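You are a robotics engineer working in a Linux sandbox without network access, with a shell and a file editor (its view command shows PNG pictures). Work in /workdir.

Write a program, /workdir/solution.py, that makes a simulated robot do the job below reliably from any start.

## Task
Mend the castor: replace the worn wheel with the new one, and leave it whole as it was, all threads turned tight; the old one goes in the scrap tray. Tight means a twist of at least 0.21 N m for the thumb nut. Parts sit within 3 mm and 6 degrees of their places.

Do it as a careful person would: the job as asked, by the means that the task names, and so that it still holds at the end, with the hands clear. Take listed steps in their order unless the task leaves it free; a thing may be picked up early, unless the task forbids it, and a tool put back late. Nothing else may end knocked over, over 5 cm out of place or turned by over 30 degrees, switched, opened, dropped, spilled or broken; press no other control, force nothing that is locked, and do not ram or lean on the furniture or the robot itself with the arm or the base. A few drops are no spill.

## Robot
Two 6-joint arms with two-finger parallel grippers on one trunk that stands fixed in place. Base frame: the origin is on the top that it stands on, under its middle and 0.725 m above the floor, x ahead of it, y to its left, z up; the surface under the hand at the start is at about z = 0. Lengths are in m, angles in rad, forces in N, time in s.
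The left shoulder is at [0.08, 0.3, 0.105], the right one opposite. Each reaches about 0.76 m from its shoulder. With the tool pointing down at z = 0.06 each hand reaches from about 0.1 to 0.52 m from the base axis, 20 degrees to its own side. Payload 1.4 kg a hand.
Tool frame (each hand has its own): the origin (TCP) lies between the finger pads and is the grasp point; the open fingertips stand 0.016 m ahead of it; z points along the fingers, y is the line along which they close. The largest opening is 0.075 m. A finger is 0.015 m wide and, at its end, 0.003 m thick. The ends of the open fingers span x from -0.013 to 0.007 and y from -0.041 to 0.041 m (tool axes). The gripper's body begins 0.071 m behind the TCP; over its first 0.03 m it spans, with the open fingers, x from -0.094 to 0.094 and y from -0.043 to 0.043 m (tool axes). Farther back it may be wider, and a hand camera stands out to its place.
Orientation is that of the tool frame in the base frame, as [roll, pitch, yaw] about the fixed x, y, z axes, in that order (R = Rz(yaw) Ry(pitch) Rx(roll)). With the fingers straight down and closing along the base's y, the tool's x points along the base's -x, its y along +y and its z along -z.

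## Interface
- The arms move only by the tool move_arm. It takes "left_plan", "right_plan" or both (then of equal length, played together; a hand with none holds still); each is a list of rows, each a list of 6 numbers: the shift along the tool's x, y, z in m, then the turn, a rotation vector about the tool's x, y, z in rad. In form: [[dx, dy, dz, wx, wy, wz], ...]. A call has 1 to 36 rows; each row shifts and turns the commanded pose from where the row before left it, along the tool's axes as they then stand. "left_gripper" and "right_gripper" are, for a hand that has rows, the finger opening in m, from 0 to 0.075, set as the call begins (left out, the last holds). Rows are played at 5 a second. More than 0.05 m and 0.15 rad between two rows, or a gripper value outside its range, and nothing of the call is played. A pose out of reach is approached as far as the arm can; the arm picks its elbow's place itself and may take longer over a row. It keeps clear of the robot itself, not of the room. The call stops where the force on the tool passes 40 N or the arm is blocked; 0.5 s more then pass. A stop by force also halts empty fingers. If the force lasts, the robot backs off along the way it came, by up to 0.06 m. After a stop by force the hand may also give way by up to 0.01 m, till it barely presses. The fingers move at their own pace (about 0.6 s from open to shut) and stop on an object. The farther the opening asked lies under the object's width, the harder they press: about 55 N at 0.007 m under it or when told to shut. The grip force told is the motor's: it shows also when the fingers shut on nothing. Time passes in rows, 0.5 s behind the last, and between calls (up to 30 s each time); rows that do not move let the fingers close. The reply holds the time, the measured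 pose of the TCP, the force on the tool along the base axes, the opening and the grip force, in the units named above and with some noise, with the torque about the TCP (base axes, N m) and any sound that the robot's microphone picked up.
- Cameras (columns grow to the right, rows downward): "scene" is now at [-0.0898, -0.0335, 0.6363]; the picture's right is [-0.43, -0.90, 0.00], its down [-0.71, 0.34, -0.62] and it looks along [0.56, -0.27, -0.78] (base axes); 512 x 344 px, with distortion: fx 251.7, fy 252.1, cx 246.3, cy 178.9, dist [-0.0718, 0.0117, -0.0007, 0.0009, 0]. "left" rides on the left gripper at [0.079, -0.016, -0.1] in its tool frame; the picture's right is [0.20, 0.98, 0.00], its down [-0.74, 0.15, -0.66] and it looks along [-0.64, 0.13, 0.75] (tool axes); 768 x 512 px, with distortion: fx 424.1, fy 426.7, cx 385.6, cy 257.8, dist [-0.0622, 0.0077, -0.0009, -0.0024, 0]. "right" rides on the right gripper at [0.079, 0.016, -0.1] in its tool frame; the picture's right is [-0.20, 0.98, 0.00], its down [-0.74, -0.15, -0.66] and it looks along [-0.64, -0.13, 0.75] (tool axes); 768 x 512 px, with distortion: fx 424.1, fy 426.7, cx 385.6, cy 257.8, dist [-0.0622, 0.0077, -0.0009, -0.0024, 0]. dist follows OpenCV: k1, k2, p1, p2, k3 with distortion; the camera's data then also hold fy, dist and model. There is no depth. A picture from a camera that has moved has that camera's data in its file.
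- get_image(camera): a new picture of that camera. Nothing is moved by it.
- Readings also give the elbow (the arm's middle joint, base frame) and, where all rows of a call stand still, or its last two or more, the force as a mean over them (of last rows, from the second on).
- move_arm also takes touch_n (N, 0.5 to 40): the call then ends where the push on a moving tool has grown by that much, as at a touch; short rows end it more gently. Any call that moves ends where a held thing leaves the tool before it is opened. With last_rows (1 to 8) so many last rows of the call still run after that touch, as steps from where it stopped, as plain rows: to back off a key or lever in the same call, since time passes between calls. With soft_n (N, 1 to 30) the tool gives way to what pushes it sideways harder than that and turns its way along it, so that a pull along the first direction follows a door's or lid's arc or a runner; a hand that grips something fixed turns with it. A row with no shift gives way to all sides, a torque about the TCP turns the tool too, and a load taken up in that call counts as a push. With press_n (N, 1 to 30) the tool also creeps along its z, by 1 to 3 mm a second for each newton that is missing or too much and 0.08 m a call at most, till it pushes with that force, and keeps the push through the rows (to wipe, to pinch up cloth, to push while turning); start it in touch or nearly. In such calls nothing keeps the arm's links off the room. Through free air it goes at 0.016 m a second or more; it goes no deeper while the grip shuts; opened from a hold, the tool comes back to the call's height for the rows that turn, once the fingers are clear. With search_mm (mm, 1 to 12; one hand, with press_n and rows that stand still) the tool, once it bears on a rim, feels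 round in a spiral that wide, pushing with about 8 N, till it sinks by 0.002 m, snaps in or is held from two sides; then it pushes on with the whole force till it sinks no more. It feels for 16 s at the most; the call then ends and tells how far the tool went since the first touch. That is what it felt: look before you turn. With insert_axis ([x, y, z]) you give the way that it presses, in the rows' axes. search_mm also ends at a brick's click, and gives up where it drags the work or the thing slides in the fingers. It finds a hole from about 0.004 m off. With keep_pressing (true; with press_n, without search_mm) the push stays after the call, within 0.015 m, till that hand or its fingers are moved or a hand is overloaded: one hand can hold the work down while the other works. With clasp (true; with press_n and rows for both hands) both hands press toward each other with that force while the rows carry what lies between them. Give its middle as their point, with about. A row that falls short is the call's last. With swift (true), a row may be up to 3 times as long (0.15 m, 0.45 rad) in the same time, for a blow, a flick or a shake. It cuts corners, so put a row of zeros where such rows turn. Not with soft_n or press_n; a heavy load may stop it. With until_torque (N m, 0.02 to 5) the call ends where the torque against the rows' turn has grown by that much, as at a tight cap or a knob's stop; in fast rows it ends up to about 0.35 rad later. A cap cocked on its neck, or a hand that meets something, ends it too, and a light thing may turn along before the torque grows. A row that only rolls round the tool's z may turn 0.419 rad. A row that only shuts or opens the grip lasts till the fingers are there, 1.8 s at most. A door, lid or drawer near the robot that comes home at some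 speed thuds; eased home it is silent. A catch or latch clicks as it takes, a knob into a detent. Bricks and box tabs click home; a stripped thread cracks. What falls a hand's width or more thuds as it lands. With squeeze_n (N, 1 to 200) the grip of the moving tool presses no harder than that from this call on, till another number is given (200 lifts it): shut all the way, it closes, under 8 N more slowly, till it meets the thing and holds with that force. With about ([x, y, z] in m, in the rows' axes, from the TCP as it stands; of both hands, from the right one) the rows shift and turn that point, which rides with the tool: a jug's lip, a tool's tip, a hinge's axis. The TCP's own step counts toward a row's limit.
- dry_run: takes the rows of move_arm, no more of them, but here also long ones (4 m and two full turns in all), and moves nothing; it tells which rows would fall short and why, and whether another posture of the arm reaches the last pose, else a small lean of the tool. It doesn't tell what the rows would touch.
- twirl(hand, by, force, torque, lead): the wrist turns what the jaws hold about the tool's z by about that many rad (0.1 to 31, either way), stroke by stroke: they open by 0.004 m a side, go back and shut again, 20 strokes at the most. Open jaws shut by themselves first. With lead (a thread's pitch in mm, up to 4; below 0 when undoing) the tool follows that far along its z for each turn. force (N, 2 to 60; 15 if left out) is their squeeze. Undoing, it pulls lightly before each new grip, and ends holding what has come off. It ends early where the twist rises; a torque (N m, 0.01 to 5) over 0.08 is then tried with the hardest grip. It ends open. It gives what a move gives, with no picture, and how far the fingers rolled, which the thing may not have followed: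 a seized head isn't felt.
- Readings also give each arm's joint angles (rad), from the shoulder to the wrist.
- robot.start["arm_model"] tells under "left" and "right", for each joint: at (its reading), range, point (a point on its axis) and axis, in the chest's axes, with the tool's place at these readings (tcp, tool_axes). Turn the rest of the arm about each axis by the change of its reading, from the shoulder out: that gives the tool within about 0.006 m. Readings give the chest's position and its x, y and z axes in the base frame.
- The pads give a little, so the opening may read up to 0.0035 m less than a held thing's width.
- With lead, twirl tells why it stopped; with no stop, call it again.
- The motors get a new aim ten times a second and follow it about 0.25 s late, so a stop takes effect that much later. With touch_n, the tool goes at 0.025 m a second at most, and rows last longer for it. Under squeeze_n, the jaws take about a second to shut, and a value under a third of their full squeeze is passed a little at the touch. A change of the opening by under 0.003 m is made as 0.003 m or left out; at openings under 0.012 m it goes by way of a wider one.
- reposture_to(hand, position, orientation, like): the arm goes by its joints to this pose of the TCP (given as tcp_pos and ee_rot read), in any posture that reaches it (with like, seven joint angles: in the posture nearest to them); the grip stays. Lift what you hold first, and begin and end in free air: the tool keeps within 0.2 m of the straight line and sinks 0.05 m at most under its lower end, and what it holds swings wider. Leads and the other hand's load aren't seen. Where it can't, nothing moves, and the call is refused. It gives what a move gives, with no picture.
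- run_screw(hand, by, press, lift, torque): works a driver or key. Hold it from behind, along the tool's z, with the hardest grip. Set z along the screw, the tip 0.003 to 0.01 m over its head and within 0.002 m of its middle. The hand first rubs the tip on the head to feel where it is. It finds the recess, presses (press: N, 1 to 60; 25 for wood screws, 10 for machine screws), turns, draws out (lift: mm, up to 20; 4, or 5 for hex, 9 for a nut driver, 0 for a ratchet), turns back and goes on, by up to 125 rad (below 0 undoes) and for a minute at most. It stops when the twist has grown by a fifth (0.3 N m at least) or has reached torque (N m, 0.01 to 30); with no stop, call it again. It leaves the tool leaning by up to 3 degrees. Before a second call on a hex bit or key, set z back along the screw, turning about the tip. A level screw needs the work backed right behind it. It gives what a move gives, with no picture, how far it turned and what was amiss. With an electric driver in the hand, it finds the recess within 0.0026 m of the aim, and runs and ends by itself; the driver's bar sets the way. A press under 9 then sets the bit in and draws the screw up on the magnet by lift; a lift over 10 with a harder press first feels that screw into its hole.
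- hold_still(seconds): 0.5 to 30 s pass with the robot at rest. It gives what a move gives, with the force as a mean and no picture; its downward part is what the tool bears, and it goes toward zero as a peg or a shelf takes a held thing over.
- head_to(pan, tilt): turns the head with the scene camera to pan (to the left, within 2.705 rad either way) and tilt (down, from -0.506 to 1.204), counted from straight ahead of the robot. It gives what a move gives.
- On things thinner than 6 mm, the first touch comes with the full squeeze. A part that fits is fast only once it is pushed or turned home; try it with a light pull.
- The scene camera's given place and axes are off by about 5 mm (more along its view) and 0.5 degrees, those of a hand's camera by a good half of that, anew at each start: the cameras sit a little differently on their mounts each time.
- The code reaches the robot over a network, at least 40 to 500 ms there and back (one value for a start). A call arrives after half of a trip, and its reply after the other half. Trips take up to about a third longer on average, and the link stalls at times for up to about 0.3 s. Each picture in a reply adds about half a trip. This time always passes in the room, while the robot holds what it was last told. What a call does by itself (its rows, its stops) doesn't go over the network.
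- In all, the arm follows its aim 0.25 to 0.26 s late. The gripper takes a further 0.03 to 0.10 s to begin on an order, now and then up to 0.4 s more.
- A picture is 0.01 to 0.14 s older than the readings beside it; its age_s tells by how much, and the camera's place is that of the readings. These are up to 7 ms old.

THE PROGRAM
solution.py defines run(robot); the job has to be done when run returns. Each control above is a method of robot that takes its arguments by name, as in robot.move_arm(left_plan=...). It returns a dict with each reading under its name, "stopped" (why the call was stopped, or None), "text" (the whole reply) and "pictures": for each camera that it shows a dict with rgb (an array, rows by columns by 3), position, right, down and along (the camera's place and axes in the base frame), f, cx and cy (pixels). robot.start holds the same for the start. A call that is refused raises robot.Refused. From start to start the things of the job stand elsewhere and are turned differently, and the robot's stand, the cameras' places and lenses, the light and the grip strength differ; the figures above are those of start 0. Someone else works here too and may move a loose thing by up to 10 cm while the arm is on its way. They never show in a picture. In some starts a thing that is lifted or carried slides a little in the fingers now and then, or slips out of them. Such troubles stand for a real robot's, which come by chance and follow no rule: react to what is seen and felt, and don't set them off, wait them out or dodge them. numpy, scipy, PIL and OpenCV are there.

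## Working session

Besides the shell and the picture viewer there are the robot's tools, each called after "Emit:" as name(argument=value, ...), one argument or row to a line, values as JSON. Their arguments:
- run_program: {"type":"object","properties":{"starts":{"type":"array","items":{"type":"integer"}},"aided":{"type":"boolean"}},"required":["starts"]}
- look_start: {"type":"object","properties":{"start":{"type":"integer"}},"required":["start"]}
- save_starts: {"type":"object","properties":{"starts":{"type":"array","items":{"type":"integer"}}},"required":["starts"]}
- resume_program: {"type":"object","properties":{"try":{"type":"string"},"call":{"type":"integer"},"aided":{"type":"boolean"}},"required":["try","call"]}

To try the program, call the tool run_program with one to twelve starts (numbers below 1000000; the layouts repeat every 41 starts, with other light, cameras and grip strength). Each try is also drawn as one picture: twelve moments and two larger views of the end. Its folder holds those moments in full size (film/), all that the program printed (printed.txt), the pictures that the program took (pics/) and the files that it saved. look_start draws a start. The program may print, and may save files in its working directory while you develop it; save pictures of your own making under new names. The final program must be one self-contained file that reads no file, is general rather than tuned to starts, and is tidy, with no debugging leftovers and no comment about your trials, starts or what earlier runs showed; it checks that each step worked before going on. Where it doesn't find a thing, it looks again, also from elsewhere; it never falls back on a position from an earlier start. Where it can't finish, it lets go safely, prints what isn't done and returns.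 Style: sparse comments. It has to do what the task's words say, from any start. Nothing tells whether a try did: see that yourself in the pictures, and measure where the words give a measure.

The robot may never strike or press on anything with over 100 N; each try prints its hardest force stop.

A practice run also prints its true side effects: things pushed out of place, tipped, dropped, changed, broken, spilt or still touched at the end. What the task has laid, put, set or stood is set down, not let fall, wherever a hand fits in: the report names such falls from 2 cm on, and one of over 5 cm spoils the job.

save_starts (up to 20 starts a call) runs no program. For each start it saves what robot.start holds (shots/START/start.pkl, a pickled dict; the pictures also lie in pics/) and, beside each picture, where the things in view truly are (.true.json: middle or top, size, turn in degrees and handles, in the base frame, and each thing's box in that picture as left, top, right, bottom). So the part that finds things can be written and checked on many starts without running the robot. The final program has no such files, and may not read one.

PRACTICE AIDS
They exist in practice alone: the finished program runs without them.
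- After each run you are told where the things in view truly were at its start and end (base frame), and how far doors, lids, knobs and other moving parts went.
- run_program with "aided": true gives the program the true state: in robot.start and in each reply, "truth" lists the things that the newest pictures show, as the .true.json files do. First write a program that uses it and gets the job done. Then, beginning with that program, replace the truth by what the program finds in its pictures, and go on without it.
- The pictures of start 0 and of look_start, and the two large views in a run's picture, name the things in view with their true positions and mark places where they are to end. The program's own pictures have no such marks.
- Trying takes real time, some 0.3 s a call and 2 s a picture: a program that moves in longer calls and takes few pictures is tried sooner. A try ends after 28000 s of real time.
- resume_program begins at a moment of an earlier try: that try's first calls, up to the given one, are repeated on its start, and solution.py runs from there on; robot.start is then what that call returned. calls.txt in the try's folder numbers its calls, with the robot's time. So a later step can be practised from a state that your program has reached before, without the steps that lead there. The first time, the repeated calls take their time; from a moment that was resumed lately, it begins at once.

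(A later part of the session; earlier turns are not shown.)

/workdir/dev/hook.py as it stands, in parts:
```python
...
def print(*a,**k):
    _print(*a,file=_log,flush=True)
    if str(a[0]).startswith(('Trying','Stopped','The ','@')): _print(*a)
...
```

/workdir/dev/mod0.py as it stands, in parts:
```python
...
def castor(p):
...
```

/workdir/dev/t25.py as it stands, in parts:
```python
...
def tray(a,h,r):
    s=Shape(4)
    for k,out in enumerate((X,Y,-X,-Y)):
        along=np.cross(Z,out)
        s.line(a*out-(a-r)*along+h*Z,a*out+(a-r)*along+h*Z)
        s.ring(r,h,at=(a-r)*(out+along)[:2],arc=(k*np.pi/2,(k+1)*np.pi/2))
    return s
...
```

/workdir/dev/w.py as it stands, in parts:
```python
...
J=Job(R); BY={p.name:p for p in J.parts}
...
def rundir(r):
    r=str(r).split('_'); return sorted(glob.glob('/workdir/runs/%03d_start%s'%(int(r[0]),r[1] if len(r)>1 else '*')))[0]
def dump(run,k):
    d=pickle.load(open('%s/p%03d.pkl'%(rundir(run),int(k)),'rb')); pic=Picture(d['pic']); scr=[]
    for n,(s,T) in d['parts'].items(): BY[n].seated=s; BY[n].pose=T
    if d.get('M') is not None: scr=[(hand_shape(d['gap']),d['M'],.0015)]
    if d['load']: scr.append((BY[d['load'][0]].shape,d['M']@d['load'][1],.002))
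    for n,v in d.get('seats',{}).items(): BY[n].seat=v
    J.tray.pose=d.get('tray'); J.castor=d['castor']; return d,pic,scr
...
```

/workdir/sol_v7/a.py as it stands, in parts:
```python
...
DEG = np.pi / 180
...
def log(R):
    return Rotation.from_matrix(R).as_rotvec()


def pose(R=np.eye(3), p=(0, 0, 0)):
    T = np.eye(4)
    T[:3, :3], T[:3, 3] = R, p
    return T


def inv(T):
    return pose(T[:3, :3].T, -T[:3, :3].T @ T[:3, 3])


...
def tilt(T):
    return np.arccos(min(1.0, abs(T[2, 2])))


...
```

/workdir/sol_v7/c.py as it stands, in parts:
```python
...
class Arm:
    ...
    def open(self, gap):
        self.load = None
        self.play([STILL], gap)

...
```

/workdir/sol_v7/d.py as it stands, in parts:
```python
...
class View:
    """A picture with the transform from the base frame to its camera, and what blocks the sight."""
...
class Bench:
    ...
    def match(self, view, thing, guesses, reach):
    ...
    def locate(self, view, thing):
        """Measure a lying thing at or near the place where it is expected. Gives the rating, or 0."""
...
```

```bash
cd /workdir && sed -n 1,340p sol/e.py
```

```text
# ---------------------------------------------------------------- the job

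HIGH = 0.148
SWING = 105
CLIMB = 0.00125 * 2 * SWING / 360
THREAD = 0.0072
TIGHT = 0.45
YAWS = 0, 30, -30, 60, -60, 72, -72, 90, -90
LEANS = -34 * DEG, 39 * DEG


def left_over(offset):
    """The roll that a part keeps when the hand leans as far as it may to set it upright."""
    needed = np.arctan2(offset[2, 1], -offset[2, 2])
    return np.clip(needed, *LEANS) - needed


class Job(Bench):
    def __init__(self, robot):
        super().__init__(robot)
        self.nuts = self.rear_nut, self.axle_nut
        self.busy = None
        self.blocked, self.failed = [], []
        self.steps = [(self.remove, p) for p in (self.cap, self.axle_nut, self.rear_nut, self.plate, self.spacer)]
        self.steps += [(self.scrap, self.worn)] + [(self.gather, p) for p in (self.spacer, *self.nuts, self.cap)]
        self.steps += [(self.install, p) for p in (self.new, self.spacer, self.plate, *self.nuts, self.cap)]
        self.steps += [(self.check, self.worn)]

    # ---- moving about

    def raised(self, arm, T):
        """This pose, high enough for the hand and its load to pass over the castor."""
        hang = 0.016
        if arm.load:
            hang = arm.load.tips + 0.016 + 0.15 * arm.load.radius
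        return arm.leaning(moved(T, Z * max(0, HIGH + hang - T[2, 3])))

    def travel(self, arm, goal, gap=None):
        if self.busy not in (None, arm):
            self.rest(self.busy)
        self.busy, arm.descent, here = arm, [], arm.at()
        if apart(here[:3, 3], goal[:3, 3]) > 0.025 or np.linalg.norm(log((inv(here) @ goal)[:3, :3])) > 0.6:
            top = self.raised(arm, here)
            if top[2, 3] > here[2, 3] + 0.004:
                low = moved(here, Z * min(0.03, top[2, 3] - here[2, 3]))
                arm.must(arm.go(arm.leaning(low), top, step=0.025))
            if here[:3, 2] @ goal[:3, 2] < np.cos(45 * DEG):
                arm.must(arm.go(arm.overlook(top[:3, 3], 0.01)))
            arm.must(arm.go(self.raised(arm, goal), gap=gap))
        arm.must(arm.go(goal, step=0.02, gap=gap))

    def rest(self, arm):
        shoulder = arm.pivots[0]
        self.busy = arm
        self.travel(arm, arm.overlook(shoulder * [1, 1.15, 0] + 0.16 * X, 0.17))
        self.busy = None

    def clear(self, arm, T, part, margin):
        """Whether hand and wrist keep off the robot, the leaflet, the board's edge and all things."""
        hand, wrist = hand_points(part.gap), apply(T, [(-0.043, 0, -z) for z in (0.12, 0.16, 0.2, 0.24)])
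        points, as_read = apply(T, hand), apply(arm.forward(arm.solve(T))[0], hand)
        lowest = points[points[:, 2] < 0.007]
        return (apart(points, 0).min() > 0.064 + np.clip(margin, -0.003, 0.007)
                and all(apart(wrist, a.pivots[0]).min() > 0.17 for a in self.arms if a is not arm)
                and not self.assembly().holds(self.castor, wrist, 0.05)
                and all(apart(as_read, a.pivots[0]).min() > 0.076 + 2 * np.clip(margin, -0.003, 0.007)
                        for a in self.arms)
                and (apply(inv(self.castor), points) @ [1, 0, -0.36]).max() < 0.145
                and (self.on_board(apply(T, PADS)) > 0 or (self.on_board(lowest) < -margin).all())
                and not any(shape.holds(place, points, margin) for shape, place in self.obstacles(part)))

    # ---- finding

    def survey(self):
        for arm in self.arms:
            pic = Picture(self.robot.start['pictures'][arm.name])
            for _ in range(3):
                if self.measure_mount(arm, pic):
                    break
                self.rest(arm)
                pic = self.picture(arm.name)
            else:
                raise Trouble(f'the {arm.name} camera does not show the fingers')
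        for arm in self.arms:
            self.rest(arm)
        for pan, down in ((0, 1.0), (-0.4, 1.0), (0.4, 1.0), (0, 0.7)):
            self.now = self.robot.head_to(pan=pan, tilt=down)
            view = self.measure_castor(self.picture('scene'))
            if view:
                break
        else:
            raise Trouble('the castor was not found')
        self.search(view, self.new)
        self.search(view, self.tray)
        for arm, thing in ((self.left, self.new), (self.right, self.tray)):
            hidden = arm.at()[:3, 3]
            self.calibrate(arm)
            self.find(thing, hidden)

    def calibrate(self, arm):
        target = apply(self.castor, (0, -0.03, 0.08))
        target -= 0.03 * unit((target - arm.pivots[0]) * [1, 1, 0])
        good = 0
        for yaw, distance in ((0, 0.14), (-50, 0.12), (50, 0.12), (0, 0.11), (-25, 0.15), (25, 0.15)):
            self.travel(arm, arm.overlook(target, distance if good else max(distance, 0.14), yaw * DEG))
            self.look(arm)
            good += arm.fit.score > 0.5
            if good == 3:
                return
        raise Trouble(f'the {arm.name} camera does not show the castor')

    def inspect(self, point, yaw=0):
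        """A view of this place on the table, from the nearer hand."""
        arm = next((a for a in self.arms if a.load), None)
        arm = arm or min(self.arms, key=lambda a: apart(a.pivots[0], point))
        out = (point - arm.pivots[0]) * [1, 1, 0]
        target = arm.pivots[0] * [1, 1, 0] + unit(out) * np.clip(np.linalg.norm(out) - 0.03, 0.16, 0.45)
        self.travel(arm, self.raised(arm, arm.overlook(target, 0.18, yaw * DEG)))
        return self.look(arm)

    def seek(self, thing, hint=None):
        """Look for a thing where it was last seen, then all over the bench. Tells whether it was found."""
        if thing.pose is not None or hint is None:
            hint = (self.castor if thing.pose is None else thing.pose)[:3, 3]
        rows = (0.04, 0, 7), (-0.13, 0, 7), (-0.08, 80, 4), (-0.08, -80, 4)
        views = [(apply(self.castor, (x, y, 0)), yaw) for x, yaw, n in rows for y in np.linspace(-0.42, 0.42, n)]
        views = [v for v in views if apart(v[0], 0) > 0.15]
        views.sort(key=lambda v: apart(v[0], hint) + abs(v[1]) / 1e3)
        for place, yaw in [(hint, 0)] * (thing.pose is not None) + views:
            view = self.inspect(place, yaw)
            if thing.pose is not None and self.locate(view, thing) > thing.certain:
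                return True
            if self.search(view, thing) > thing.likely:
                if self.locate(self.inspect(thing.pose[:3, 3], yaw), thing) > thing.certain:
                    return True
            thing.pose = None
        return False

    def find(self, thing, hint=None):
        if not self.seek(thing, hint):
            raise Lost(f'the {thing.name} was not found')

    def follow(self, arm, part):
        """Look at a lying part again. False if it had to be searched for."""
        view = self.look(arm)
        if self.locate(view, part):
            return True
        if self.search(view, part) < part.certain:
            self.find(part)
        return False

    # ---- planning

    def seat(self, part, z=None):
        """The part's pose on its stud."""
        return self.castor @ pose(p=[*part.seat[:2], part.seat[2] + part.proud if z is None else z])

    def serves(self, arm, part, P, offset, rise, margin, spare=0.03):
        """Whether the hand fits around the part at P and can lift it from there."""
        G = P @ inv(offset)
        if any(apart(G[:3, 3], F[:3, 3]) < 0.012 and np.abs(G - F).max() < 0.12 for F in self.failed):
            return False
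        return arm.reaches(G, moved(G, Z * rise), margin=spare) and self.clear(arm, G, part, margin)

    def facing(self, arm, part, P, offset, rise, margin, spare=0.03, yaws=YAWS):
        """P, turned about its own axis as far as the part's symmetry lets it, to suit the hand. Else None."""
        ahead = arm.azimuth(P[:3, 3]) - bearing(P[:3, 1])
        turns = ahead + np.array(yaws) * DEG
        if part is self.plate:
            turns = sorted((0, np.pi), key=lambda turn: abs(wrap(turn - ahead)))
        poses = (P @ pose(rot(Z * turn)) for turn in turns)
        return next((Q for Q in poses if self.serves(arm, part, Q, offset, rise, margin, spare)), None)

    def on_stud(self, arm, part, offset, spare):
        rise = part.free + 0.004 - part.seat[2] - part.proud
        return self.facing(arm, part, self.seat(part), offset, rise, -0.004, spare, [0])

    def in_tray(self, arm, offset):
        return self.facing(arm, self.worn, pose(p=self.ground(self.tray.pose[:3, 3]) + Z * 0.004), offset, 0.04, 0)

    def room(self, part, P, margin):
        """Whether the part can lie level and free at P."""
        points = apply(P, part.shape.edges[::4, :3])
        inside = self.on_board(points)
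        return ((inside.min() > 0.012 or inside.max() < -0.02)
                and apart(points, self.tray.pose[:3, 3]).min() > self.tray.radius
                and all(apart(P[:3, 3], place) > 0.08 for place in self.blocked)
                and not any(shape.holds(place, points, margin) for shape, place in self.obstacles(part)))

    def elbow_room(self, point):
        """How far a place is from being too near the robot to work at."""
        return min(apart(point, 0) - 0.13, *(apart(point, a.pivots[0]) - 0.19 for a in self.arms))

    def parking(self, arm, part, offset, room=0):
        """A free place near the castor for a part that is held so, with room to right it. Else None."""
        spots = [self.ground(apply(self.castor, (x, y, 0))) for x in np.arange(-0.2, 0.1, 0.018)
                 for y in np.arange(-0.42, 0.43, 0.02)]
        spots = [p for p in spots if self.elbow_room(p) > room and apart(p, arm.pivots[0]) < 0.52]
        home, yaws, stance, grips = self.seat(part)[:3, 3], YAWS[:5], np.eye(4), [offset]
        if part.lean is not None:
            yaws, stance = YAWS, part.resting(rot(X * left_over(offset)))
            grips += [part.hold_askew(stance, lean) for lean in LEANS]
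        spots.sort(key=lambda p: apart(p, home) + 0.3 * apart(p, arm.pivots[0])
                   - 4 * min(self.elbow_room(p), 0.04 + 1.5 * part.radius))
        for spot in spots:
            for yaw in yaws:
                Q = standing(spot, arm.azimuth(spot) + yaw * DEG) @ stance
                if self.room(part, Q, 0.025) and all(self.serves(arm, part, Q, g, 0.04, 0.014) for g in grips):
                    return Q

    def plan(self, part):
        """The arm, grip and pose to take a part by: with the least lean that serves both ends of its way.

        Failing that, a lying part is taken in any way, to be put down and gripped anew."""
        start, crowded, part.lean = self.seat(part) if part.seated else part.pose, [], None
        if not part.seated and part.askew(start):
            return self.plan_righting(part)
        demands = [(True, 0.007, 0.14, 1.5 * part.radius), (True, 0.007, 0.14, 0), (True, 0.007, 0.04, 0),
                   (True, 0.002, 0.04, 0), (False, 0.007, 0, 0), (False, 0.002, 0, 0), (True, -0.002, 0.04, 0),
                   (False, -0.002, 0, 0)]
        for direct, margin, spare, room in demands:
            for aside, lean in product([0] if direct else part.asides, np.arange(0, 25 if room else 40, 3) * DEG):
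                for arm in sorted(self.arms, key=lambda a: apart(a.pivots[0], start[:3, 3])):
                    offset = part.hold(lean) @ pose(p=Y * aside)
                    on_stud = self.on_stud(arm, part, offset, spare)
                    end = self.in_tray(arm, offset) if part is self.worn else on_stud
                    if (arm, room) in crowded or direct and end is None:
                        continue
                    Q = on_stud if part.seated else self.facing(arm, part, start, offset, 0.035, margin)
                    if Q is None:
                        continue
                    to_park = not direct or part.seated and part is not self.worn
                    if to_park and self.parking(arm, part, offset, room) is None:
                        crowded.append((arm, room))
                    else:
                        return arm, offset, Q
        raise Trouble(f'no hand can get at the {part.name}')

    def plan_righting(self, part):
        """A grip on a part that lies askew, leaning against the way that it has to be turned."""
        P, grips, crowded = part.pose, [], []
        for arm in self.arms:
            turns = np.array([0, np.pi]) - np.arctan2(P[2, 0], P[2, 1])
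            if tilt(P) < 15 * DEG:
                turns = np.arange(12) * np.pi / 6
            for turn, lean in product(turns, np.linspace(*LEANS, 13)):
                Q = P @ pose(rot(Z * turn))
                yaw = wrap(bearing(Q[:3, 0]) + np.pi / 2 - arm.azimuth(Q[:3, 3]))
                cost = abs(left_over(part.hold_askew(Q, lean))) + 0.3 * abs(lean) + 0.03 * abs(yaw)
                grips.append((cost + 0.3 * apart(arm.pivots[0], Q[:3, 3]), arm, Q, lean))
        for margin, (_, arm, Q, lean) in product((0.005, 0, -0.002), sorted(grips, key=lambda g: g[0])):
            offset, part.lean = part.hold_askew(Q, lean), lean
            if crowded.count(arm) < 2 and self.serves(arm, part, Q, offset, 0.035, margin, 0.08):
                if self.parking(arm, part, offset) is not None:
                    return arm, offset, Q
                crowded.append(arm)
        raise Trouble(f'no hand can get at the {part.name}')

    # ---- handling

    def alike(self, part, P, Q):
        """P, turned about its own axis as near to Q as the part's symmetry lets it."""
        turn = bearing((inv(P) @ Q)[:3, 0])
        return P @ pose(rot(Z * (np.round(turn / np.pi) * np.pi if part is self.plate else turn)))

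    def unmoved(self, part, Q):
        return apart(Q[:3, 3], part.pose[:3, 3]) < 0.012 and Q[:3, 2] @ part.pose[:3, 2] > np.cos(20 * DEG)

    def pick(self, part):
        """Take hold of a part, on its stud or on the table."""
        self.failed = []
        if not part.seated and part.pose is None:
            self.find(part)
        for _ in range(8):
            arm, offset, Q = self.plan(part)
            self.travel(arm, arm.leaning(moved(Q @ inv(offset), Z * part.hover(Q))), part.gap)
            for rise in (0.006, 0) if part.seated else (0.006, 0, None):
                if part.seated:
                    self.look(arm)
                elif self.follow(arm, part) and self.unmoved(part, Q):
                    Q = self.alike(part, part.pose, Q)
                    offset = offset if part.lean is None else part.hold_askew(Q, part.lean)
                else:
                    break
                if rise is not None and not arm.settle(moved(Q @ inv(offset), Z * rise), 0.001 + rise / 4):
                    self.failed.append(Q @ inv(offset))
                    break
            else:
                if not part.seated:
                    arm.grip(part, 6)
                if arm.grip(part, part.squeeze, -0.0002):
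                    arm.load, part.pose, part.lifted, self.failed = part, None, False, []
                    part.offset = part.gripped = inv(arm.at()) @ Q
                    return arm
                arm.open(part.gap)
            if self.busy is arm:
                self.lift(arm, part.hover(Q))
        raise Trouble(f'the {part.name} could not be gripped')

    def lift(self, arm, height):
        start = arm.at()
        rises = np.linspace(0, height, int(abs(height) / 0.012) + 2)[1:]
        arm.go(*(arm.leaning(moved(start, Z * rise)) for rise in rises), step=0.005)

    def pull_off(self, arm):
        """Lift the held part off its stud. Tells whether it came off."""
        part = arm.load
        for _ in range(2):
            self.lift(arm, part.free + 0.012 - arm.holding()[2, 3])
            if arm.holding()[2, 3] > part.free + 0.003:
                part.proud = 0
                return True
        return False

    def take(self, part):
        """Pick a part up, and off its stud if it is on it."""
        arm = self.pick(part)
        seated, part.seated = part.seated, False
        self.look(arm)
        part.lifted = True
        if not seated:
            self.lift(arm, 0.02)
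        elif not self.pull_off(arm):
            raise Trouble(f'the {part.name} does not come off')
        return arm

    def lower(self, arm, P, low, step, steer=True):
        """Lower the held part along the upright through P. False if it bears before it is at low."""
        top = arm.holding()[2, 3]
        for z in np.linspace(top, low, max(1, round((top - low) / step)) + 1)[1:]:
            goal = arm.leaning(moved(P, Z * (z - P[2, 3])) @ inv(arm.load.offset))
            lag = (arm.aim - arm.reading())[:3, 3] + 0.3 * (arm.at() - goal)[:3, 3]
            stop = arm.go(moved(goal, steer * np.clip(lag, -0.005, 0.005) * [1, 1, 0]), step=0.004)
            arm.descent.append(((arm.at() - goal)[2, 3], arm.sense('wrist_force')[2]))
            behind, push = arm.descent[-1] - np.median(arm.descent, axis=0)
            if TRACE: print('     z %.1f' % (z * 1e3), rel(self, arm.holding()[:3, 3]), arm.sense('wrist_force'), mm((arm.aim - arm.reading())[:3, 3]))
            if stop or behind > 0.006 or behind > 0.002 and push > 7:
                return False
        return True
```

```bash
cd /workdir && sed -n 341,660p sol/e.py
```

```text
    def let_go(self, arm):
        part = arm.load
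        arm.go(moved(arm.at(), -0.0005 * Z))
        arm.open(part.gap)
        self.lift(arm, part.hover(arm.at() @ part.offset))

    def set_down(self, arm, Q, hover=0.018):
        part = arm.load
        if Q is None:
            raise Trouble(f'there is no room to put the {part.name} down')
        self.blocked.append(Q[:3, 3])
        self.travel(arm, arm.leaning(moved(Q, Z * hover) @ inv(part.offset)))
        self.look(arm)
        self.lower(arm, Q, Q[2, 3] - 0.016, 0.0025)
        if arm.holding()[2, 3] > Q[2, 3] + 0.009:
            raise Trouble(f'the {part.name} came down on something')
        self.blocked.pop()
        part.pose = moved(Q, (arm.holding() - Q)[:3, 3] * [1, 1, 0])
        self.let_go(arm)
        self.follow(arm, part)

    def park(self, arm):
        self.set_down(arm, self.parking(arm, arm.load, arm.load.offset))

    def sidle(self, arm, P):
        """Look at the castor with the held wheel beside the axle, where it does not hide it."""
        out = (P[:3, 3] - arm.pivots[0]) * [1, 1, 0]
        beside = twist(np.r_[0, 0, 0, Z * 0.1 / np.linalg.norm(out)], arm.pivots[0]) @ moved(P, -0.04 * unit(out))
        arm.allow_for_sag()
        for z in (HIGH, 0.105):
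            self.travel(arm, arm.leaning(moved(beside, Z * (z - P[2, 3])) @ inv(arm.load.offset)))
            self.look(arm)

    def thread_on(self, arm, low):
        """Bring the held part over its stud and lower it till it bears at this height.

        Where it bears too early, it is lifted and tried at the likeliest spot that is left."""
        part = arm.load
        P = self.on_stud(arm, part, part.offset, -0.01)
        if P is None:
            raise Trouble(f'the {part.name} sits badly in the fingers')
        if isinstance(part, Wheel):
            self.sidle(arm, P)
        self.travel(arm, arm.leaning(moved(P, Z * (part.free + 0.015 - P[2, 3])) @ inv(part.offset)))
        self.look(arm)
        self.lower(arm, P, part.free + 0.004, 0.002)
        stages = [(part.free - 0.004, 0.0018, True), (part.entry + 0.005, 0.004, True),
                  (max(part.entry - 0.008, low - 0.002), 0.0018, True),
                  (low + 0.005, 0.006, False), (low - 0.012, 0.002, False)]
        spots = np.array([(x, y, 0) for x, y in product(np.linspace(-0.006, 0.006, 49), repeat=2)])
        odds, drift = (1 + (apart(spots, 0) / 0.002) ** 2) ** -2, 0
        for attempt in range(14):
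            if attempt % 5 == 0:
                self.look(arm)
            spot = spots[odds.argmax()]
            Q = moved(P, spot - drift)
            for z, step, steer in stages:
                if z < arm.holding()[2, 3] - 0.001 and not self.lower(arm, Q, z, step, steer):
                    break
            borne = arm.holding()[:3, 3] - P[:3, 3] * [1, 1, 0]
            if borne[2] < low + 0.003:
                return
            catch = 0.0025 if borne[2] > part.entry + 0.015 else 0.001
            odds = odds * (1 - 0.95 * np.exp(-(apart(spots, borne) / catch) ** 4))
            drift = np.clip(drift + 0.4 * (borne - spot) * [1, 1, 0], -0.0015, 0.0015)
            self.lift(arm, 0.012)
            self.lower(arm, moved(P, spots[odds.argmax()] - drift), borne[2] + 0.006, 0.002)
        raise Trouble(f'the {part.name} does not go on')

    def push_home(self, arm):
        """Press the held cap down on the axle till it snaps on."""
        P, rest = self.on_stud(arm, self.cap, self.cap.offset, -1), np.median(arm.descent, axis=0)[1]
        for z in np.arange(arm.holding()[2, 3] - 0.003, 0.085, -0.0015):
            stop = arm.go(arm.leaning(moved(P, Z * (z - P[2, 3])) @ inv(self.cap.offset)))
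            if TRACE: print('     push %.1f' % (z * 1e3), rel(self, arm.holding()[:3, 3]), arm.sense('wrist_force'))
            pressed = arm.sense('wrist_force')[2] > min(rest + (16 if arm.snapped else 30), 36)
            if stop or pressed or apart(arm.holding()[:3, 3], P[:3, 3]) > 0.004:
                break
        if not arm.snapped:
            raise Trouble('the cap did not snap on')

    def standing_proud(self, arm, part):
        """By how much a part stands over its seat. None if it is not seen on its stud."""
        view, fits = self.look(arm), []
        screens = self.screens(view, part)
        for z in np.arange(part.seat[2], part.free, 0.004):
            fits.append(refine(view.pic, part.shape, view.T @ self.seat(part, z), screens, part.middle,
                               [0.0005, 0.0005, 0.004, 0.01, 0.01, 0.01], axes=view.T[:3, :3], widest=4))
        fit = max(fits, key=lambda f: f.merit)
        part.fit = fit  # DEV
        if fit.score > 0.45:
            return (inv(view.T) @ fit.pose)[2, 3] - part.seat[2]

    def confirm(self, arm, part, proud, tolerance):
        seen = self.standing_proud(arm, part)
        if seen is None or not -0.004 < seen - proud < tolerance:
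            raise Trouble(f'the {part.name} is not in its place')

    # ---- threads

    def nut_grip(self, arm, nut, z, yaw):
        point = self.seat(nut, z)[:3, 3]
        return arm.leaning(standing(point, arm.azimuth(point) + yaw * DEG) @ inv(nut.hold(0)))

    def swing(self, arm, nut, end, pace, climb=0.0, **options):
        """Turn the hand about the nut's stud to this yaw, by pace a row, in degrees."""
        start = wrap(heading_of(arm.at()) - arm.azimuth(arm.at()[:3, 3])) / DEG
        z, shares = self.seat(nut)[2, 3], np.linspace(0, 1, int(abs(end - start) / pace) + 2)[1:]
        path = [self.nut_grip(arm, nut, z + climb * k, start + (end - start) * k) for k in shares]
        if pace > 8:
            return arm.go(*path, turn=0.44, swift=True, **options)
        return arm.go(*path, turn=0.149, **options)

    def straddle(self, nut):
        """Bring the nearer hand down around a nut."""
        P = self.seat(nut)
        arm = min(self.arms, key=lambda a: apart(a.pivots[0], P[:3, 3]))
        self.travel(arm, self.nut_grip(arm, nut, P[2, 3] + 0.025, 0), nut.gap)
        for rise in (0.006, 0):
            self.look(arm)
            if not arm.settle(self.nut_grip(arm, nut, P[2, 3] + rise, 0), 0.001 + rise / 4):
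                raise Trouble(f'the hand does not get down around the {nut.name}')
        return arm

    def regrip(self, arm, nut, yaw, squeeze):
        """Turn the open hand back and grip the nut; higher up, if the fingertips catch the plate."""
        for _ in range(3):
            arm.must(self.swing(arm, nut, yaw, 21))
            if arm.grip(nut, squeeze, 0.0003):
                return
            arm.open(nut.width + 0.012)
            nut.proud += 0.0015
        raise Trouble(f'the fingers missed the {nut.name}')

    def unscrew(self, nut):
        arm = self.straddle(nut)
        for stroke in range(20):
            self.regrip(arm, nut, -SWING, 45 if nut.proud < 2 * CLIMB else nut.squeeze)
            arm.must(self.swing(arm, nut, SWING, 15 if stroke else 8, CLIMB))
            nut.proud, free = min(nut.proud + CLIMB, THREAD), False
            if nut.proud >= THREAD:
                before = arm.at()[2, 3]
                arm.go(self.nut_grip(arm, nut, self.seat(nut)[2, 3] + 0.005, SWING), step=0.002)
                free = arm.at()[2, 3] - before > 0.0025
                if TRACE: state(arm, 'test %d %.1f' % (stroke, (arm.at()[2, 3] - before) * 1e3))
                arm.go(self.nut_grip(arm, nut, self.seat(nut)[2, 3], SWING), step=0.002)
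            arm.open(nut.width + 0.012)
            if free:
                self.swing(arm, nut, 0, 21)
                return
        raise Trouble(f'the {nut.name} does not come loose')

    def screw(self, nut):
        arm = self.straddle(nut)
        for stroke in range(20):
            self.regrip(arm, nut, SWING, nut.squeeze)
            press = 0.002 if stroke < 2 else 0
            nut.proud -= press
            snug = self.swing(arm, nut, -SWING, 8, -CLIMB, until_torque=0.2)
            nut.proud = max(0, nut.proud + press - CLIMB)
            arm.open(nut.width + 0.012)
            if snug and self.tighten(arm, nut):
                nut.proud = 0
                self.swing(arm, nut, 0, 21)
                self.lift(arm, 0.025)
                return self.confirm(arm, nut, 0, 0.0015)
        raise Trouble(f'the {nut.name} does not get tight')

    def tighten(self, arm, nut):
        self.regrip(arm, nut, 45, 50)
        stop = self.swing(arm, nut, -45, 2.6, until_torque=TIGHT)
        if TRACE: state(arm, 'tight yaw %.1f' % yaw(arm))
        arm.open(nut.width + 0.012)
        return bool(stop) and 'torque' in stop

    # ---- the steps

    def remove(self, part):
        if part in self.nuts and part.seated:
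            self.unscrew(part)
        if part.seated or part.pose is not None and part.foot(part.pose)[2] > 0.018:
            self.park(self.take(part))

    def gather(self, part):
        """Fetch a part that has fallen where the new wheel would cover it."""
        if part.pose is None:
            self.find(part)
        if apart(part.pose[:3, 3], self.castor[:3, 3]) < 0.08:
            self.park(self.take(part))

    def scrapped(self):
        P = self.worn.pose
        return P is not None and apart(P[:3, 3], self.tray.pose[:3, 3]) < 0.03 and tilt(P) < 7 * DEG

    def scrap(self, wheel):
        self.find(self.tray)
        if not self.scrapped():
            arm = self.take(wheel)
            self.set_down(arm, self.in_tray(arm, wheel.offset), 0.035)
        if not self.scrapped():
            raise Trouble('the worn wheel does not lie in the scrap tray')

    def check(self, wheel):
        self.find(wheel)
        self.scrap(wheel)

    def mount(self, arm):
        part = arm.load
        proud = THREAD if part in self.nuts else 0
        arm.snapped = False
        self.thread_on(arm, part.seat[2] + (0.002 if part is self.cap else proud))
        if part is self.cap:
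            self.push_home(arm)
        part.seated, part.proud = True, proud
        self.let_go(arm)
        self.confirm(arm, part, proud, 0.002)

    def take_upright(self, part):
        """Take a part; put it down and grip it anew till the grip serves for putting it on."""
        for _ in range(6):
            arm = self.take(part)
            square = part.lean is None and apart(apply(inv(part.offset), PADS), 0) < 0.02
            if square and self.on_stud(arm, part, part.offset, -0.01) is not None:
                return arm
            self.park(arm)
        raise Trouble(f'no good grip on the {part.name} was found')

    def install(self, part):
        if not part.seated or part is self.cap or part.proud > 0.002 + THREAD * (part in self.nuts):
            self.mount(self.take_upright(part))
        if part in self.nuts:
            self.screw(part)

    # ---- when something goes wrong

    def put_aside(self, arm):
        """Park the held part, or leave it on its stud if it sticks there."""
        part, P = arm.load, arm.holding()
        if apart(P[:3, 3], self.seat(part)[:3, 3]) < 0.008 and P[2, 3] < part.free and not self.pull_off(arm):
            part.seated, part.proud = True, max(0, arm.holding()[2, 3] - part.seat[2])
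            return self.let_go(arm)
        part.seated, part.proud = False, 0
        self.look(arm)
        if part is self.worn and not self.new.seated and self.on_stud(arm, part, part.offset, 0) is not None:
            self.mount(arm)
        else:
            self.park(arm)

    def recover(self, part):
        """Get back to an empty hand and a known place of the part."""
        arm = self.busy or self.right
        if arm.load and not arm.lost():
            try:
                return self.put_aside(arm)
            except Slipped as trouble:
                print(f'{trouble}.')
        if arm.load:
            part.pose = standing(self.ground(arm.holding()[:3, 3]), heading_of(arm.at()))
        arm.open(max(part.gap, arm.sense('finger_gap')))
        self.lift(arm, 0.03)
        point = self.seat(part, 0.11)[:3, 3]
        self.travel(arm, self.raised(arm, arm.overlook(point, 0.07)))
        part.seated = False
        proud = self.standing_proud(arm, part)
        if proud is not None and not self.taken_by_other(part):
            part.seated, part.proud, part.pose = True, max(0, proud), None
        else:
            part.proud = 0
            self.seek(part)

    def taken_by_other(self, part):
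        return any(p.seated and p is not part and (p.seat == part.seat).all() for p in self.parts)

    def persist(self, step, part):
        failures = 0
        while failures < 8:
            try:
                if failures:
                    self.recover(part)
                return step(part)
            except (Trouble, self.robot.Refused) as trouble:
                print(f'Trying again: {trouble}.')
                failures += 4 if isinstance(trouble, Lost) else 1
        raise Trouble(f'the {part.name} failed too often')

    def mend(self):
        self.survey()
        while self.steps:
            self.persist(*self.steps[0])
            del self.steps[0]

    def withdraw(self):
        for arm in self.arms:
            try:
                if arm.load and not arm.lost():
                    self.put_aside(arm)
                elif self.busy is arm:
                    arm.open(0.075)
                self.rest(arm)
            except (Trouble, self.robot.Refused) as trouble:
                print(f'The {arm.name} arm stays where it is: {trouble}.')


def run(robot):
    job = Job(robot)
    try:
        job.mend()
        print('The castor has its new wheel, and the worn one is in the scrap tray.')
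    except (Trouble, robot.Refused) as trouble:
        left = ', '.join(f'{step.__name__} the {part.name}' for step, part in job.steps)
        print(f'Stopped: {trouble}. Not done: {left}.')
    job.withdraw()
```

```bash
cd /workdir && ls runs | tail -40 && cat dev/w.py && cat dev/clean.sh dev/ev.sh && diff sol_v7/b.py sol/b.py; diff sol_v7/e.py sol/e.py
```

```text
051_start134
051_start135
051_start136
051_start137
051_start138
051_start139
051_start140
051_start141
051_start142
051_start143
052_start144
052_start145
052_start146
052_start147
052_start148
052_start149
052_start150
052_start151
052_start152
052_start153
052_start154
052_start155
053_start151
053_start152
054_start152
055_start151
056_start152
057_start152
058_start156
058_start157
058_start158
058_start159
058_start160
058_start161
058_start162
058_start163
058_start165
058_start168
058_start178
058_start181
# w.py run cols scale [box x0,y0,x1,y1|-] draw(0/1) idx...
import pickle,glob,sys
exec(''.join(open('/workdir/sol/%s.py'%k).read() for k in 'abcde'))
class R: start=pickle.load(open('/workdir/shots/0/start.pkl','rb')); Refused=KeyError
J=Job(R); BY={p.name:p for p in J.parts}
def draw(pic,items,screens=(),sc=1,box=None):
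    im=cv2.resize(pic.rgb[:,:,::-1],None,fx=sc,fy=sc,interpolation=cv2.INTER_CUBIC if sc>=1 else cv2.INTER_AREA)
    for k,(sh,T) in enumerate(items):
        i=visible(pic,sh,T,[o for o in screens if o[0] is not sh]); P=sh.seen(T)[0][i]
        for u in (pic.project(P)+.5)*sc-.5: cv2.circle(im,tuple(np.round(u*8).astype(int)),6,[(0,255,255),(255,0,255),(255,255,0),(0,255,0)][min(k,3)],-1,cv2.LINE_AA,3)
    if pic.size[0]>600: im=im[::-1,::-1]
    else: im=cv2.copyMakeBorder(im,0,int(512*sc)-im.shape[0]+1,0,int(768*sc)-im.shape[1]+1,0)[:round(512*sc),:round(768*sc)]
    if box: im=im[int(box[1]*sc):int(box[3]*sc),int(box[0]*sc):int(box[2]*sc)]
    return im.copy()
def rundir(r):
    r=str(r).split('_'); return sorted(glob.glob('/workdir/runs/%03d_start%s'%(int(r[0]),r[1] if len(r)>1 else '*')))[0]
def dump(run,k):
    d=pickle.load(open('%s/p%03d.pkl'%(rundir(run),int(k)),'rb')); pic=Picture(d['pic']); scr=[]
    for n,(s,T) in d['parts'].items(): BY[n].seated=s; BY[n].pose=T
    if d.get('M') is not None: scr=[(hand_shape(d['gap']),d['M'],.0015)]
    if d['load']: scr.append((BY[d['load'][0]].shape,d['M']@d['load'][1],.002))
    for n,v in d.get('seats',{}).items(): BY[n].seat=v
    J.tray.pose=d.get('tray'); J.castor=d['castor']; return d,pic,scr
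if __name__=='__main__':
    run,cols,sc=sys.argv[1],int(sys.argv[2]),float(sys.argv[3]); box=None if sys.argv[4]=='-' else list(map(int,sys.argv[4].split(','))); ims=[]
    for k in sys.argv[6:]:
        d,pic,scr=dump(*(k.split(':') if ':' in k else (run,k))); items=[]
        if int(sys.argv[5]):
            items=[(J.assembly(),d['T']@d['castor'])]+[s[:2] for s in scr[1:]]+[(p.shape,d['T']@p.pose) for p in J.parts+[J.tray] if not p.seated and p.pose is not None and not(d['load'] and d['load'][0]==p.name)]
        im=draw(pic,items,scr,sc,box); cv2.putText(im,k,(3,16),0,.6,(0,255,255),2); ims.append(im)
    while len(ims)%cols: ims.append(ims[0]*0)
    cv2.imwrite('/workdir/pics/m.png',np.vstack([np.hstack(ims[k:k+cols]) for k in range(0,len(ims),cols)]))
#!/bin/bash
cd /workdir; cat sol/a.py sol/b.py sol/c.py sol/d.py sol/e.py | grep -v -e 'if TRACE:' -e '# DEV$' > solution.py; python3 -m pyflakes solution.py 2>/dev/null; python3 -c "import ast;ast.parse(open('solution.py').read())"; awk 'length>115{print FILENAME": "FNR": "length}' solution.py; wc -l solution.py
#!/bin/bash
for d in /workdir/runs/$(printf %03d $1)_*; do echo "== ${d##*/} taps $(awk '/^STEP/{s=$2} /lower False/{n[s]++} END{for(k=10;k<16;k++) printf "%d ",n[k]}' $d/log.txt)"; grep -nE "^(Trying|Stopped|Traceback)|NOT FOUND|GRIP|slipped|reach" $d/log.txt | cut -c1-130 | head -${2:-12}; done
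python3 /workdir/dev/slides.py $1
142c142
<         return 0.02, 0.02, 0.003, 0.03, 0.03, 0.2
---
>         return 0.02, 0.02, 0.0005, 0.003, 0.003, 0.2
217a218,220
> 
>     def slack(self, T):
>         return 0.02, 0.02, 0.003, 0.03, 0.03, 0.2
179c179
<         return self.facing(arm, self.worn, pose(p=self.tray.pose[:3, 3] + Z * 0.004), offset, 0.04, 0)
---
>         return self.facing(arm, self.worn, pose(p=self.ground(self.tray.pose[:3, 3]) + Z * 0.004), offset, 0.04, 0)
194c194
<     def parking(self, arm, part, offset):
---
>     def parking(self, arm, part, offset, room=0):
198c198
<         spots = [p for p in spots if self.elbow_room(p) > 0 and apart(p, arm.pivots[0]) < 0.52]
---
>         spots = [p for p in spots if self.elbow_room(p) > room and apart(p, arm.pivots[0]) < 0.52]
218,221c218,222
<         demands = [(True, 0.007, 0.14), (True, 0.007, 0.04), (True, 0.002, 0.04), (False, 0.007, 0),
<                    (False, 0.002, 0), (True, -0.002, 0.04), (False, -0.002, 0)]
<         for direct, margin, spare in demands:
<             for aside, lean in product([0] if direct else part.asides, np.arange(0, 40, 3) * DEG):
---
>         demands = [(True, 0.007, 0.14, 1.5 * part.radius), (True, 0.007, 0.14, 0), (True, 0.007, 0.04, 0),
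>                    (True, 0.002, 0.04, 0), (False, 0.007, 0, 0), (False, 0.002, 0, 0), (True, -0.002, 0.04, 0),
>                    (False, -0.002, 0, 0)]
>         for direct, margin, spare, room in demands:
>             for aside, lean in product([0] if direct else part.asides, np.arange(0, 25 if room else 40, 3) * DEG):
226c227
<                     if arm in crowded or direct and end is None:
---
>                     if (arm, room) in crowded or direct and end is None:
232,233c233,234
<                     if to_park and self.parking(arm, part, offset) is None:
<                         crowded.append(arm)
---
>                     if to_park and self.parking(arm, part, offset, room) is None:
>                         crowded.append((arm, room))
```

```bash
cd /workdir && cat > dev/t50.py <<'EOF'
import sys,re; sys.path.insert(0,'/workdir/dev')
from w import *
np.set_printoptions(suppress=True,precision=0,linewidth=200)
V={'old':(0.02,0.02,0.003,0.03,0.03,0.2),'lev':(0.02,0.02,0.0005,0.003,0.003,0.2),'m1':(0.02,0.02,0.002,0.01,0.01,0.2),'m2':(0.02,0.02,0.003,0.015,0.015,0.2),'m3':(0.02,0.02,0.003,0.005,0.005,0.2),'m4':(0.02,0.02,0.001,0.02,0.02,0.2)}
res={k:[] for k in V}
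for key in sys.argv[1:]:
    k=0; n=0
    for l in open(rundir(key)+'/log.txt'):
        m=re.match(r'L(\d+) ',l)
        if m: k=m[1]
        if 'loc   scrap tray' in l and n<3:
            n+=1; out=[]
            d,pic,scr=dump(key,k); v=View(pic,d['T'],scr)
            for name,s in V.items():
                J.tray.slack=lambda T,s=s:s
                J.tray.pose=J.castor@pose(p=[.014,-.329,.0086]); r=J.locate(v,J.tray)
                e=(inv(J.castor)@J.tray.pose)[:3,3]*1e3-[10,-335,8.6]
                res[name].append((r,*e,tilt(J.tray.pose)/DEG))
                out.append('%s %.2f%s%.0f'%(name,r,e,tilt(J.tray.pose)/DEG))
            print(key,k,*out,flush=True)
for name,a in res.items():
    a=np.array(a); h=np.hypot(a[:,1],a[:,2]); print(name,'score %.2f min %.2f'%(a[:,0].mean(),a[:,0].min()),'xy mean %.1f max %.1f'%(h.mean(),h.max()),'z max %.1f tilt max %.1f'%(abs(a[:,3]).max(),a[:,4].max()))
EOF
python3 dev/t50.py 58_156 58_157 58_158 58_159 58_160 58_161 > /tmp/a.txt 2>&1 & python3 dev/t50.py 58_162 58_163 58_165 58_168 58_178 58_181 > /tmp/b.txt 2>&1; wait; cat /tmp/a.txt /tmp/b.txt
```

```text
58_156 7 old 0.83[ 8.  4. -8.]1 lev 0.88[ 1. -0.  1.]0 m1 0.93[ 1. -0.  1.]1 m2 0.81[ 8.  4. -8.]1 m3 0.92[ 1. -0.  1.]0 m4 0.93[ 1. -0.  1.]1
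58_156 37 old 0.93[ 5. -1. -3.]1 lev 0.89[ 2. -1. -0.]0 m1 0.93[ 5. -1. -3.]1 m2 0.92[ 5. -1. -3.]1 m3 0.92[ 5. -1. -3.]0 m4 0.91[ 2. -1. -0.]1
58_156 97 old 0.95[ 2. -1. -3.]0 lev 0.92[-1. -0. -0.]0 m1 0.95[ 2. -1. -3.]0 m2 0.95[ 2. -1. -3.]0 m3 0.95[ 2. -1. -3.]0 m4 0.94[-1. -0. -0.]0
58_157 7 old 0.82[-2.  2.  3.]3 lev 0.79[-1.  1. -0.]0 m1 0.79[ 1.  0. -2.]1 m2 0.89[-1.  3.  1.]2 m3 0.79[-1.  1. -0.]0 m4 0.89[-1.  3.  1.]2
58_157 37 old 0.82[-1.  1.  1.]4 lev 0.72[-23.  -1.   1.]0 m1 0.79[-1. -1. -2.]0 m2 0.81[-5.  1.  3.]1 m3 0.78[-1. -1. -2.]0 m4 0.81[-4.  1.  1.]1
58_157 101 old 0.91[-1.  1.  1.]2 lev 0.81[-0. -1. -1.]0 m1 0.92[-1. -1. -3.]1 m2 0.91[-1.  1.  1.]2 m3 0.83[-0. -1. -1.]0 m4 0.91[-1.  1.  1.]2
58_158 7 old 0.95[-3.  2.  4.]1 lev 0.85[ 0. -0.  1.]0 m1 0.95[-3.  2.  5.]1 m2 0.95[-3.  2.  5.]1 m3 0.93[-3.  2.  5.]1 m4 0.89[ 0. -0.  0.]1
58_158 37 old 0.95[-3.  2.  4.]1 lev 0.82[0. 2. 0.]0 m1 0.95[-3.  2.  4.]1 m2 0.95[-3.  2.  4.]1 m3 0.94[-3.  2.  4.]0 m4 0.95[-3.  2.  4.]1
58_158 48 old 0.95[-4.  2.  4.]1 lev 0.82[-2. -0.  0.]0 m1 0.95[-4.  2.  4.]1 m2 0.88[-2. -0.  0.]1 m3 0.93[-5.  2.  4.]0 m4 0.89[-2. -0.  0.]1
58_159 7 old 0.91[-3.  1.  3.]1 lev 0.77[-1. -1.  0.]0 m1 0.91[-3.  1.  3.]1 m2 0.91[-3.  1.  3.]1 m3 0.89[-3.  1.  3.]0 m4 0.90[-2.  1.  3.]1
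58_159 37 old 0.93[-2.  1.  2.]1 lev 0.79[-2.  0.  1.]0 m1 0.92[-2.  1.  2.]1 m2 0.92[-2.  1.  2.]1 m3 0.90[-3.  1.  2.]0 m4 0.92[-2.  1.  2.]1
58_159 94 old 0.90[-1.  1. -0.]1 lev 0.86[-1.  1. -0.]0 m1 0.89[ 0.  1. -1.]1 m2 0.90[ 0.  1. -1.]1 m3 0.88[-1.  1. -0.]0 m4 0.90[-1.  1. -0.]1
58_160 7 old 0.86[-4. -0.  3.]2 lev 0.82[-2. -2. -0.]0 m1 0.85[-4. -0.  3.]1 m2 0.86[-4. -0.  3.]1 m3 0.84[-2. -1. -4.]0 m4 0.87[-3. -0.  3.]1
58_160 37 old 0.90[-3. -0.  3.]1 lev 0.77[-1. -2. -0.]0 m1 0.88[-3. -0.  3.]1 m2 0.89[-3. -0.  3.]1 m3 0.84[-15.  -6. -10.]0 m4 0.90[-2. -0.  2.]1
58_160 94 old 0.91[-1. -1.  1.]2 lev 0.68[ 1.  0. -2.]0 m1 0.89[-1. -1.  1.]1 m2 0.90[-1. -1.  1.]1 m3 0.76[ 2.  0. -2.]0 m4 0.91[-1. -1.  1.]1
58_161 7 old 0.86[0. 2. 2.]1 lev 0.80[ 2.  0. -1.]0 m1 0.85[0. 2. 2.]1 m2 0.86[0. 2. 2.]1 m3 0.83[0. 2. 2.]0 m4 0.87[ 0. -0.  2.]1
58_161 37 old 0.85[-1.  1.  1.]1 lev 0.77[-1. -0.  0.]0 m1 0.83[-1.  1.  1.]1 m2 0.84[-1.  1.  1.]1 m3 0.80[ 1. -2. -2.]0 m4 0.84[-1.  1.  1.]1
58_161 94 old 0.85[-1.  2.  2.]1 lev 0.78[-1.  1.  1.]0 m1 0.93[-1. -0. -2.]1 m2 0.93[-1. -0. -2.]1 m3 0.90[-1. -1. -2.]0 m4 0.93[-1. -0. -2.]1
old score 0.89 min 0.82 xy mean 3.0 max 8.5 z max 7.9 tilt max 3.5
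lev score 0.81 min 0.68 xy mean 2.7 max 23.1 z max 1.6 tilt max 0.2
m1 score 0.90 min 0.79 xy mean 2.4 max 5.1 z max 4.5 tilt max 1.3
m2 score 0.89 min 0.81 xy mean 2.9 max 8.8 z max 8.0 tilt max 1.7
m3 score 0.87 min 0.76 xy mean 3.0 max 16.1 z max 10.4 tilt max 0.5
m4 score 0.90 min 0.81 xy mean 1.9 max 4.3 z max 3.7 tilt max 1.8
58_162 7 old 0.83[-1.  1.  4.]1 lev 0.80[-2.  1.  0.]0 m1 0.81[-2.  1.  5.]0 m2 0.80[-0.  2.  4.]1 m3 0.76[0. 2. 2.]0 m4 0.77[0. 2. 1.]1
58_162 37 old 0.80[-4.  2.  4.]0 lev 0.80[-4.  1. -0.]0 m1 0.81[-4.  2.  4.]0 m2 0.80[-4.  2.  4.]0 m3 0.81[-4.  2.  4.]0 m4 0.74[-22.   0.   2.]1
58_162 94 old 0.90[-1.  3.  2.]1 lev 0.91[-3.  1. -0.]0 m1 0.88[-1.  3.  2.]1 m2 0.89[-1.  3.  2.]1 m3 0.84[-1.  2.  1.]0 m4 0.90[-1.  3.  2.]1
58_163 7 old 0.92[ 4. -1. -3.]1 lev 0.82[11. -0.  0.]0 m1 0.92[1. 0. 1.]1 m2 0.92[1. 0. 1.]1 m3 0.85[ 9. -1.  3.]0 m4 0.93[ 1. -2.  0.]1
58_163 37 old 0.90[ 1. -1. -4.]0 lev 0.85[ 1. -2. -1.]0 m1 0.90[ 1. -1. -4.]0 m2 0.90[ 1. -1. -4.]0 m3 0.89[ 1. -1. -4.]0 m4 0.90[ 1. -1. -3.]0
58_163 94 old 0.93[-1.  0. -1.]1 lev 0.90[-1. -2. -1.]0 m1 0.93[ 1. -1. -4.]0 m2 0.93[-1.  0. -1.]1 m3 0.91[ 1. -1. -4.]0 m4 0.93[-1.  0. -1.]1
58_165 7 old 0.92[ 1. -1. -1.]1 lev 0.86[-1. -0.  1.]0 m1 0.90[ 1. -1. -1.]1 m2 0.92[ 1. -1. -1.]1 m3 0.89[-1.  0.  1.]0 m4 0.90[-1.  0.  1.]1
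58_165 37 old 0.93[ 0. -3.  2.]0 lev 0.81[-21.  -4.  -0.]0 m1 0.93[ 0. -3.  2.]0 m2 0.93[ 0. -3.  2.]0 m3 0.93[ 0. -3.  2.]0 m4 0.93[ 0. -3.  2.]0
58_165 94 old 0.93[ 3. -2. -3.]1 lev 0.75[-19.  -3.  -0.]0 m1 0.93[ 2. -3. -5.]1 m2 0.94[ 2. -3. -5.]1 m3 0.91[ 3. -2. -3.]0 m4 0.92[ 3. -2. -3.]1
58_168 7 old 0.93[-2.  1. -0.]1 lev 0.93[-2.  1. -0.]0 m1 0.94[-2.  1. -0.]0 m2 0.94[-2.  1. -0.]0 m3 0.93[-2.  1. -0.]0 m4 0.93[-2.  1. -0.]1
58_168 37 old 0.95[-1.  1.  0.]0 lev 0.94[-1.  1.  0.]0 m1 0.95[-1.  1.  0.]0 m2 0.95[-1.  1.  0.]0 m3 0.95[-1.  1.  0.]0 m4 0.95[-1.  1.  0.]0
58_168 94 old 0.96[ 0.  0. -1.]0 lev 0.94[ 0.  0. -0.]0 m1 0.96[ 0.  0. -1.]0 m2 0.96[ 0.  0. -1.]0 m3 0.95[ 0.  0. -1.]0 m4 0.96[ 0.  0. -1.]0
58_178 7 old 0.91[-3.  0.  3.]1 lev 0.84[-2. -1. -0.]0 m1 0.89[-3. -0.  3.]1 m2 0.90[-3. -0.  3.]1 m3 0.82[-4. -0.  3.]0 m4 0.91[-3.  0.  3.]1
58_178 37 old 0.94[-2. -0.  1.]2 lev 0.71[-1. -1.  0.]0 m1 0.93[-2. -0.  1.]1 m2 0.94[-2. -0.  1.]1 m3 0.85[-24.  -0.   2.]0 m4 0.94[-2. -0.  1.]2
58_181 7 old 0.89[-2.  3.  3.]1 lev 0.80[-1.  1.  0.]0 m1 0.89[-2.  3.  3.]1 m2 0.90[-2.  3.  3.]1 m3 0.85[-2.  3.  3.]0 m4 0.88[-2.  3.  3.]1
58_181 37 old 0.88[-2.  2.  1.]1 lev 0.82[-3.  2.  1.]0 m1 0.87[-4.  2.  2.]1 m2 0.87[-2.  2.  1.]1 m3 0.86[-3.  2.  2.]0 m4 0.87[-2.  2.  1.]1
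58_181 99 old 0.87[-1.  2.  1.]1 lev 0.78[-0. -1. -1.]0 m1 0.87[-1.  2.  1.]1 m2 0.87[-1.  2.  1.]1 m3 0.86[-2.  2.  2.]0 m4 0.87[-1.  2.  1.]1
old score 0.91 min 0.80 xy mean 2.4 max 4.5 z max 4.3 tilt max 1.6
lev score 0.84 min 0.71 xy mean 4.7 max 21.7 z max 1.1 tilt max 0.1
m1 score 0.90 min 0.81 xy mean 2.4 max 4.5 z max 5.1 tilt max 1.3
m2 score 0.90 min 0.80 xy mean 2.2 max 4.5 z max 5.1 tilt max 1.5
m3 score 0.87 min 0.76 xy mean 4.1 max 23.8 z max 4.3 tilt max 0.4
m4 score 0.90 min 0.74 xy mean 3.3 max 22.2 z max 3.5 tilt max 1.6
```

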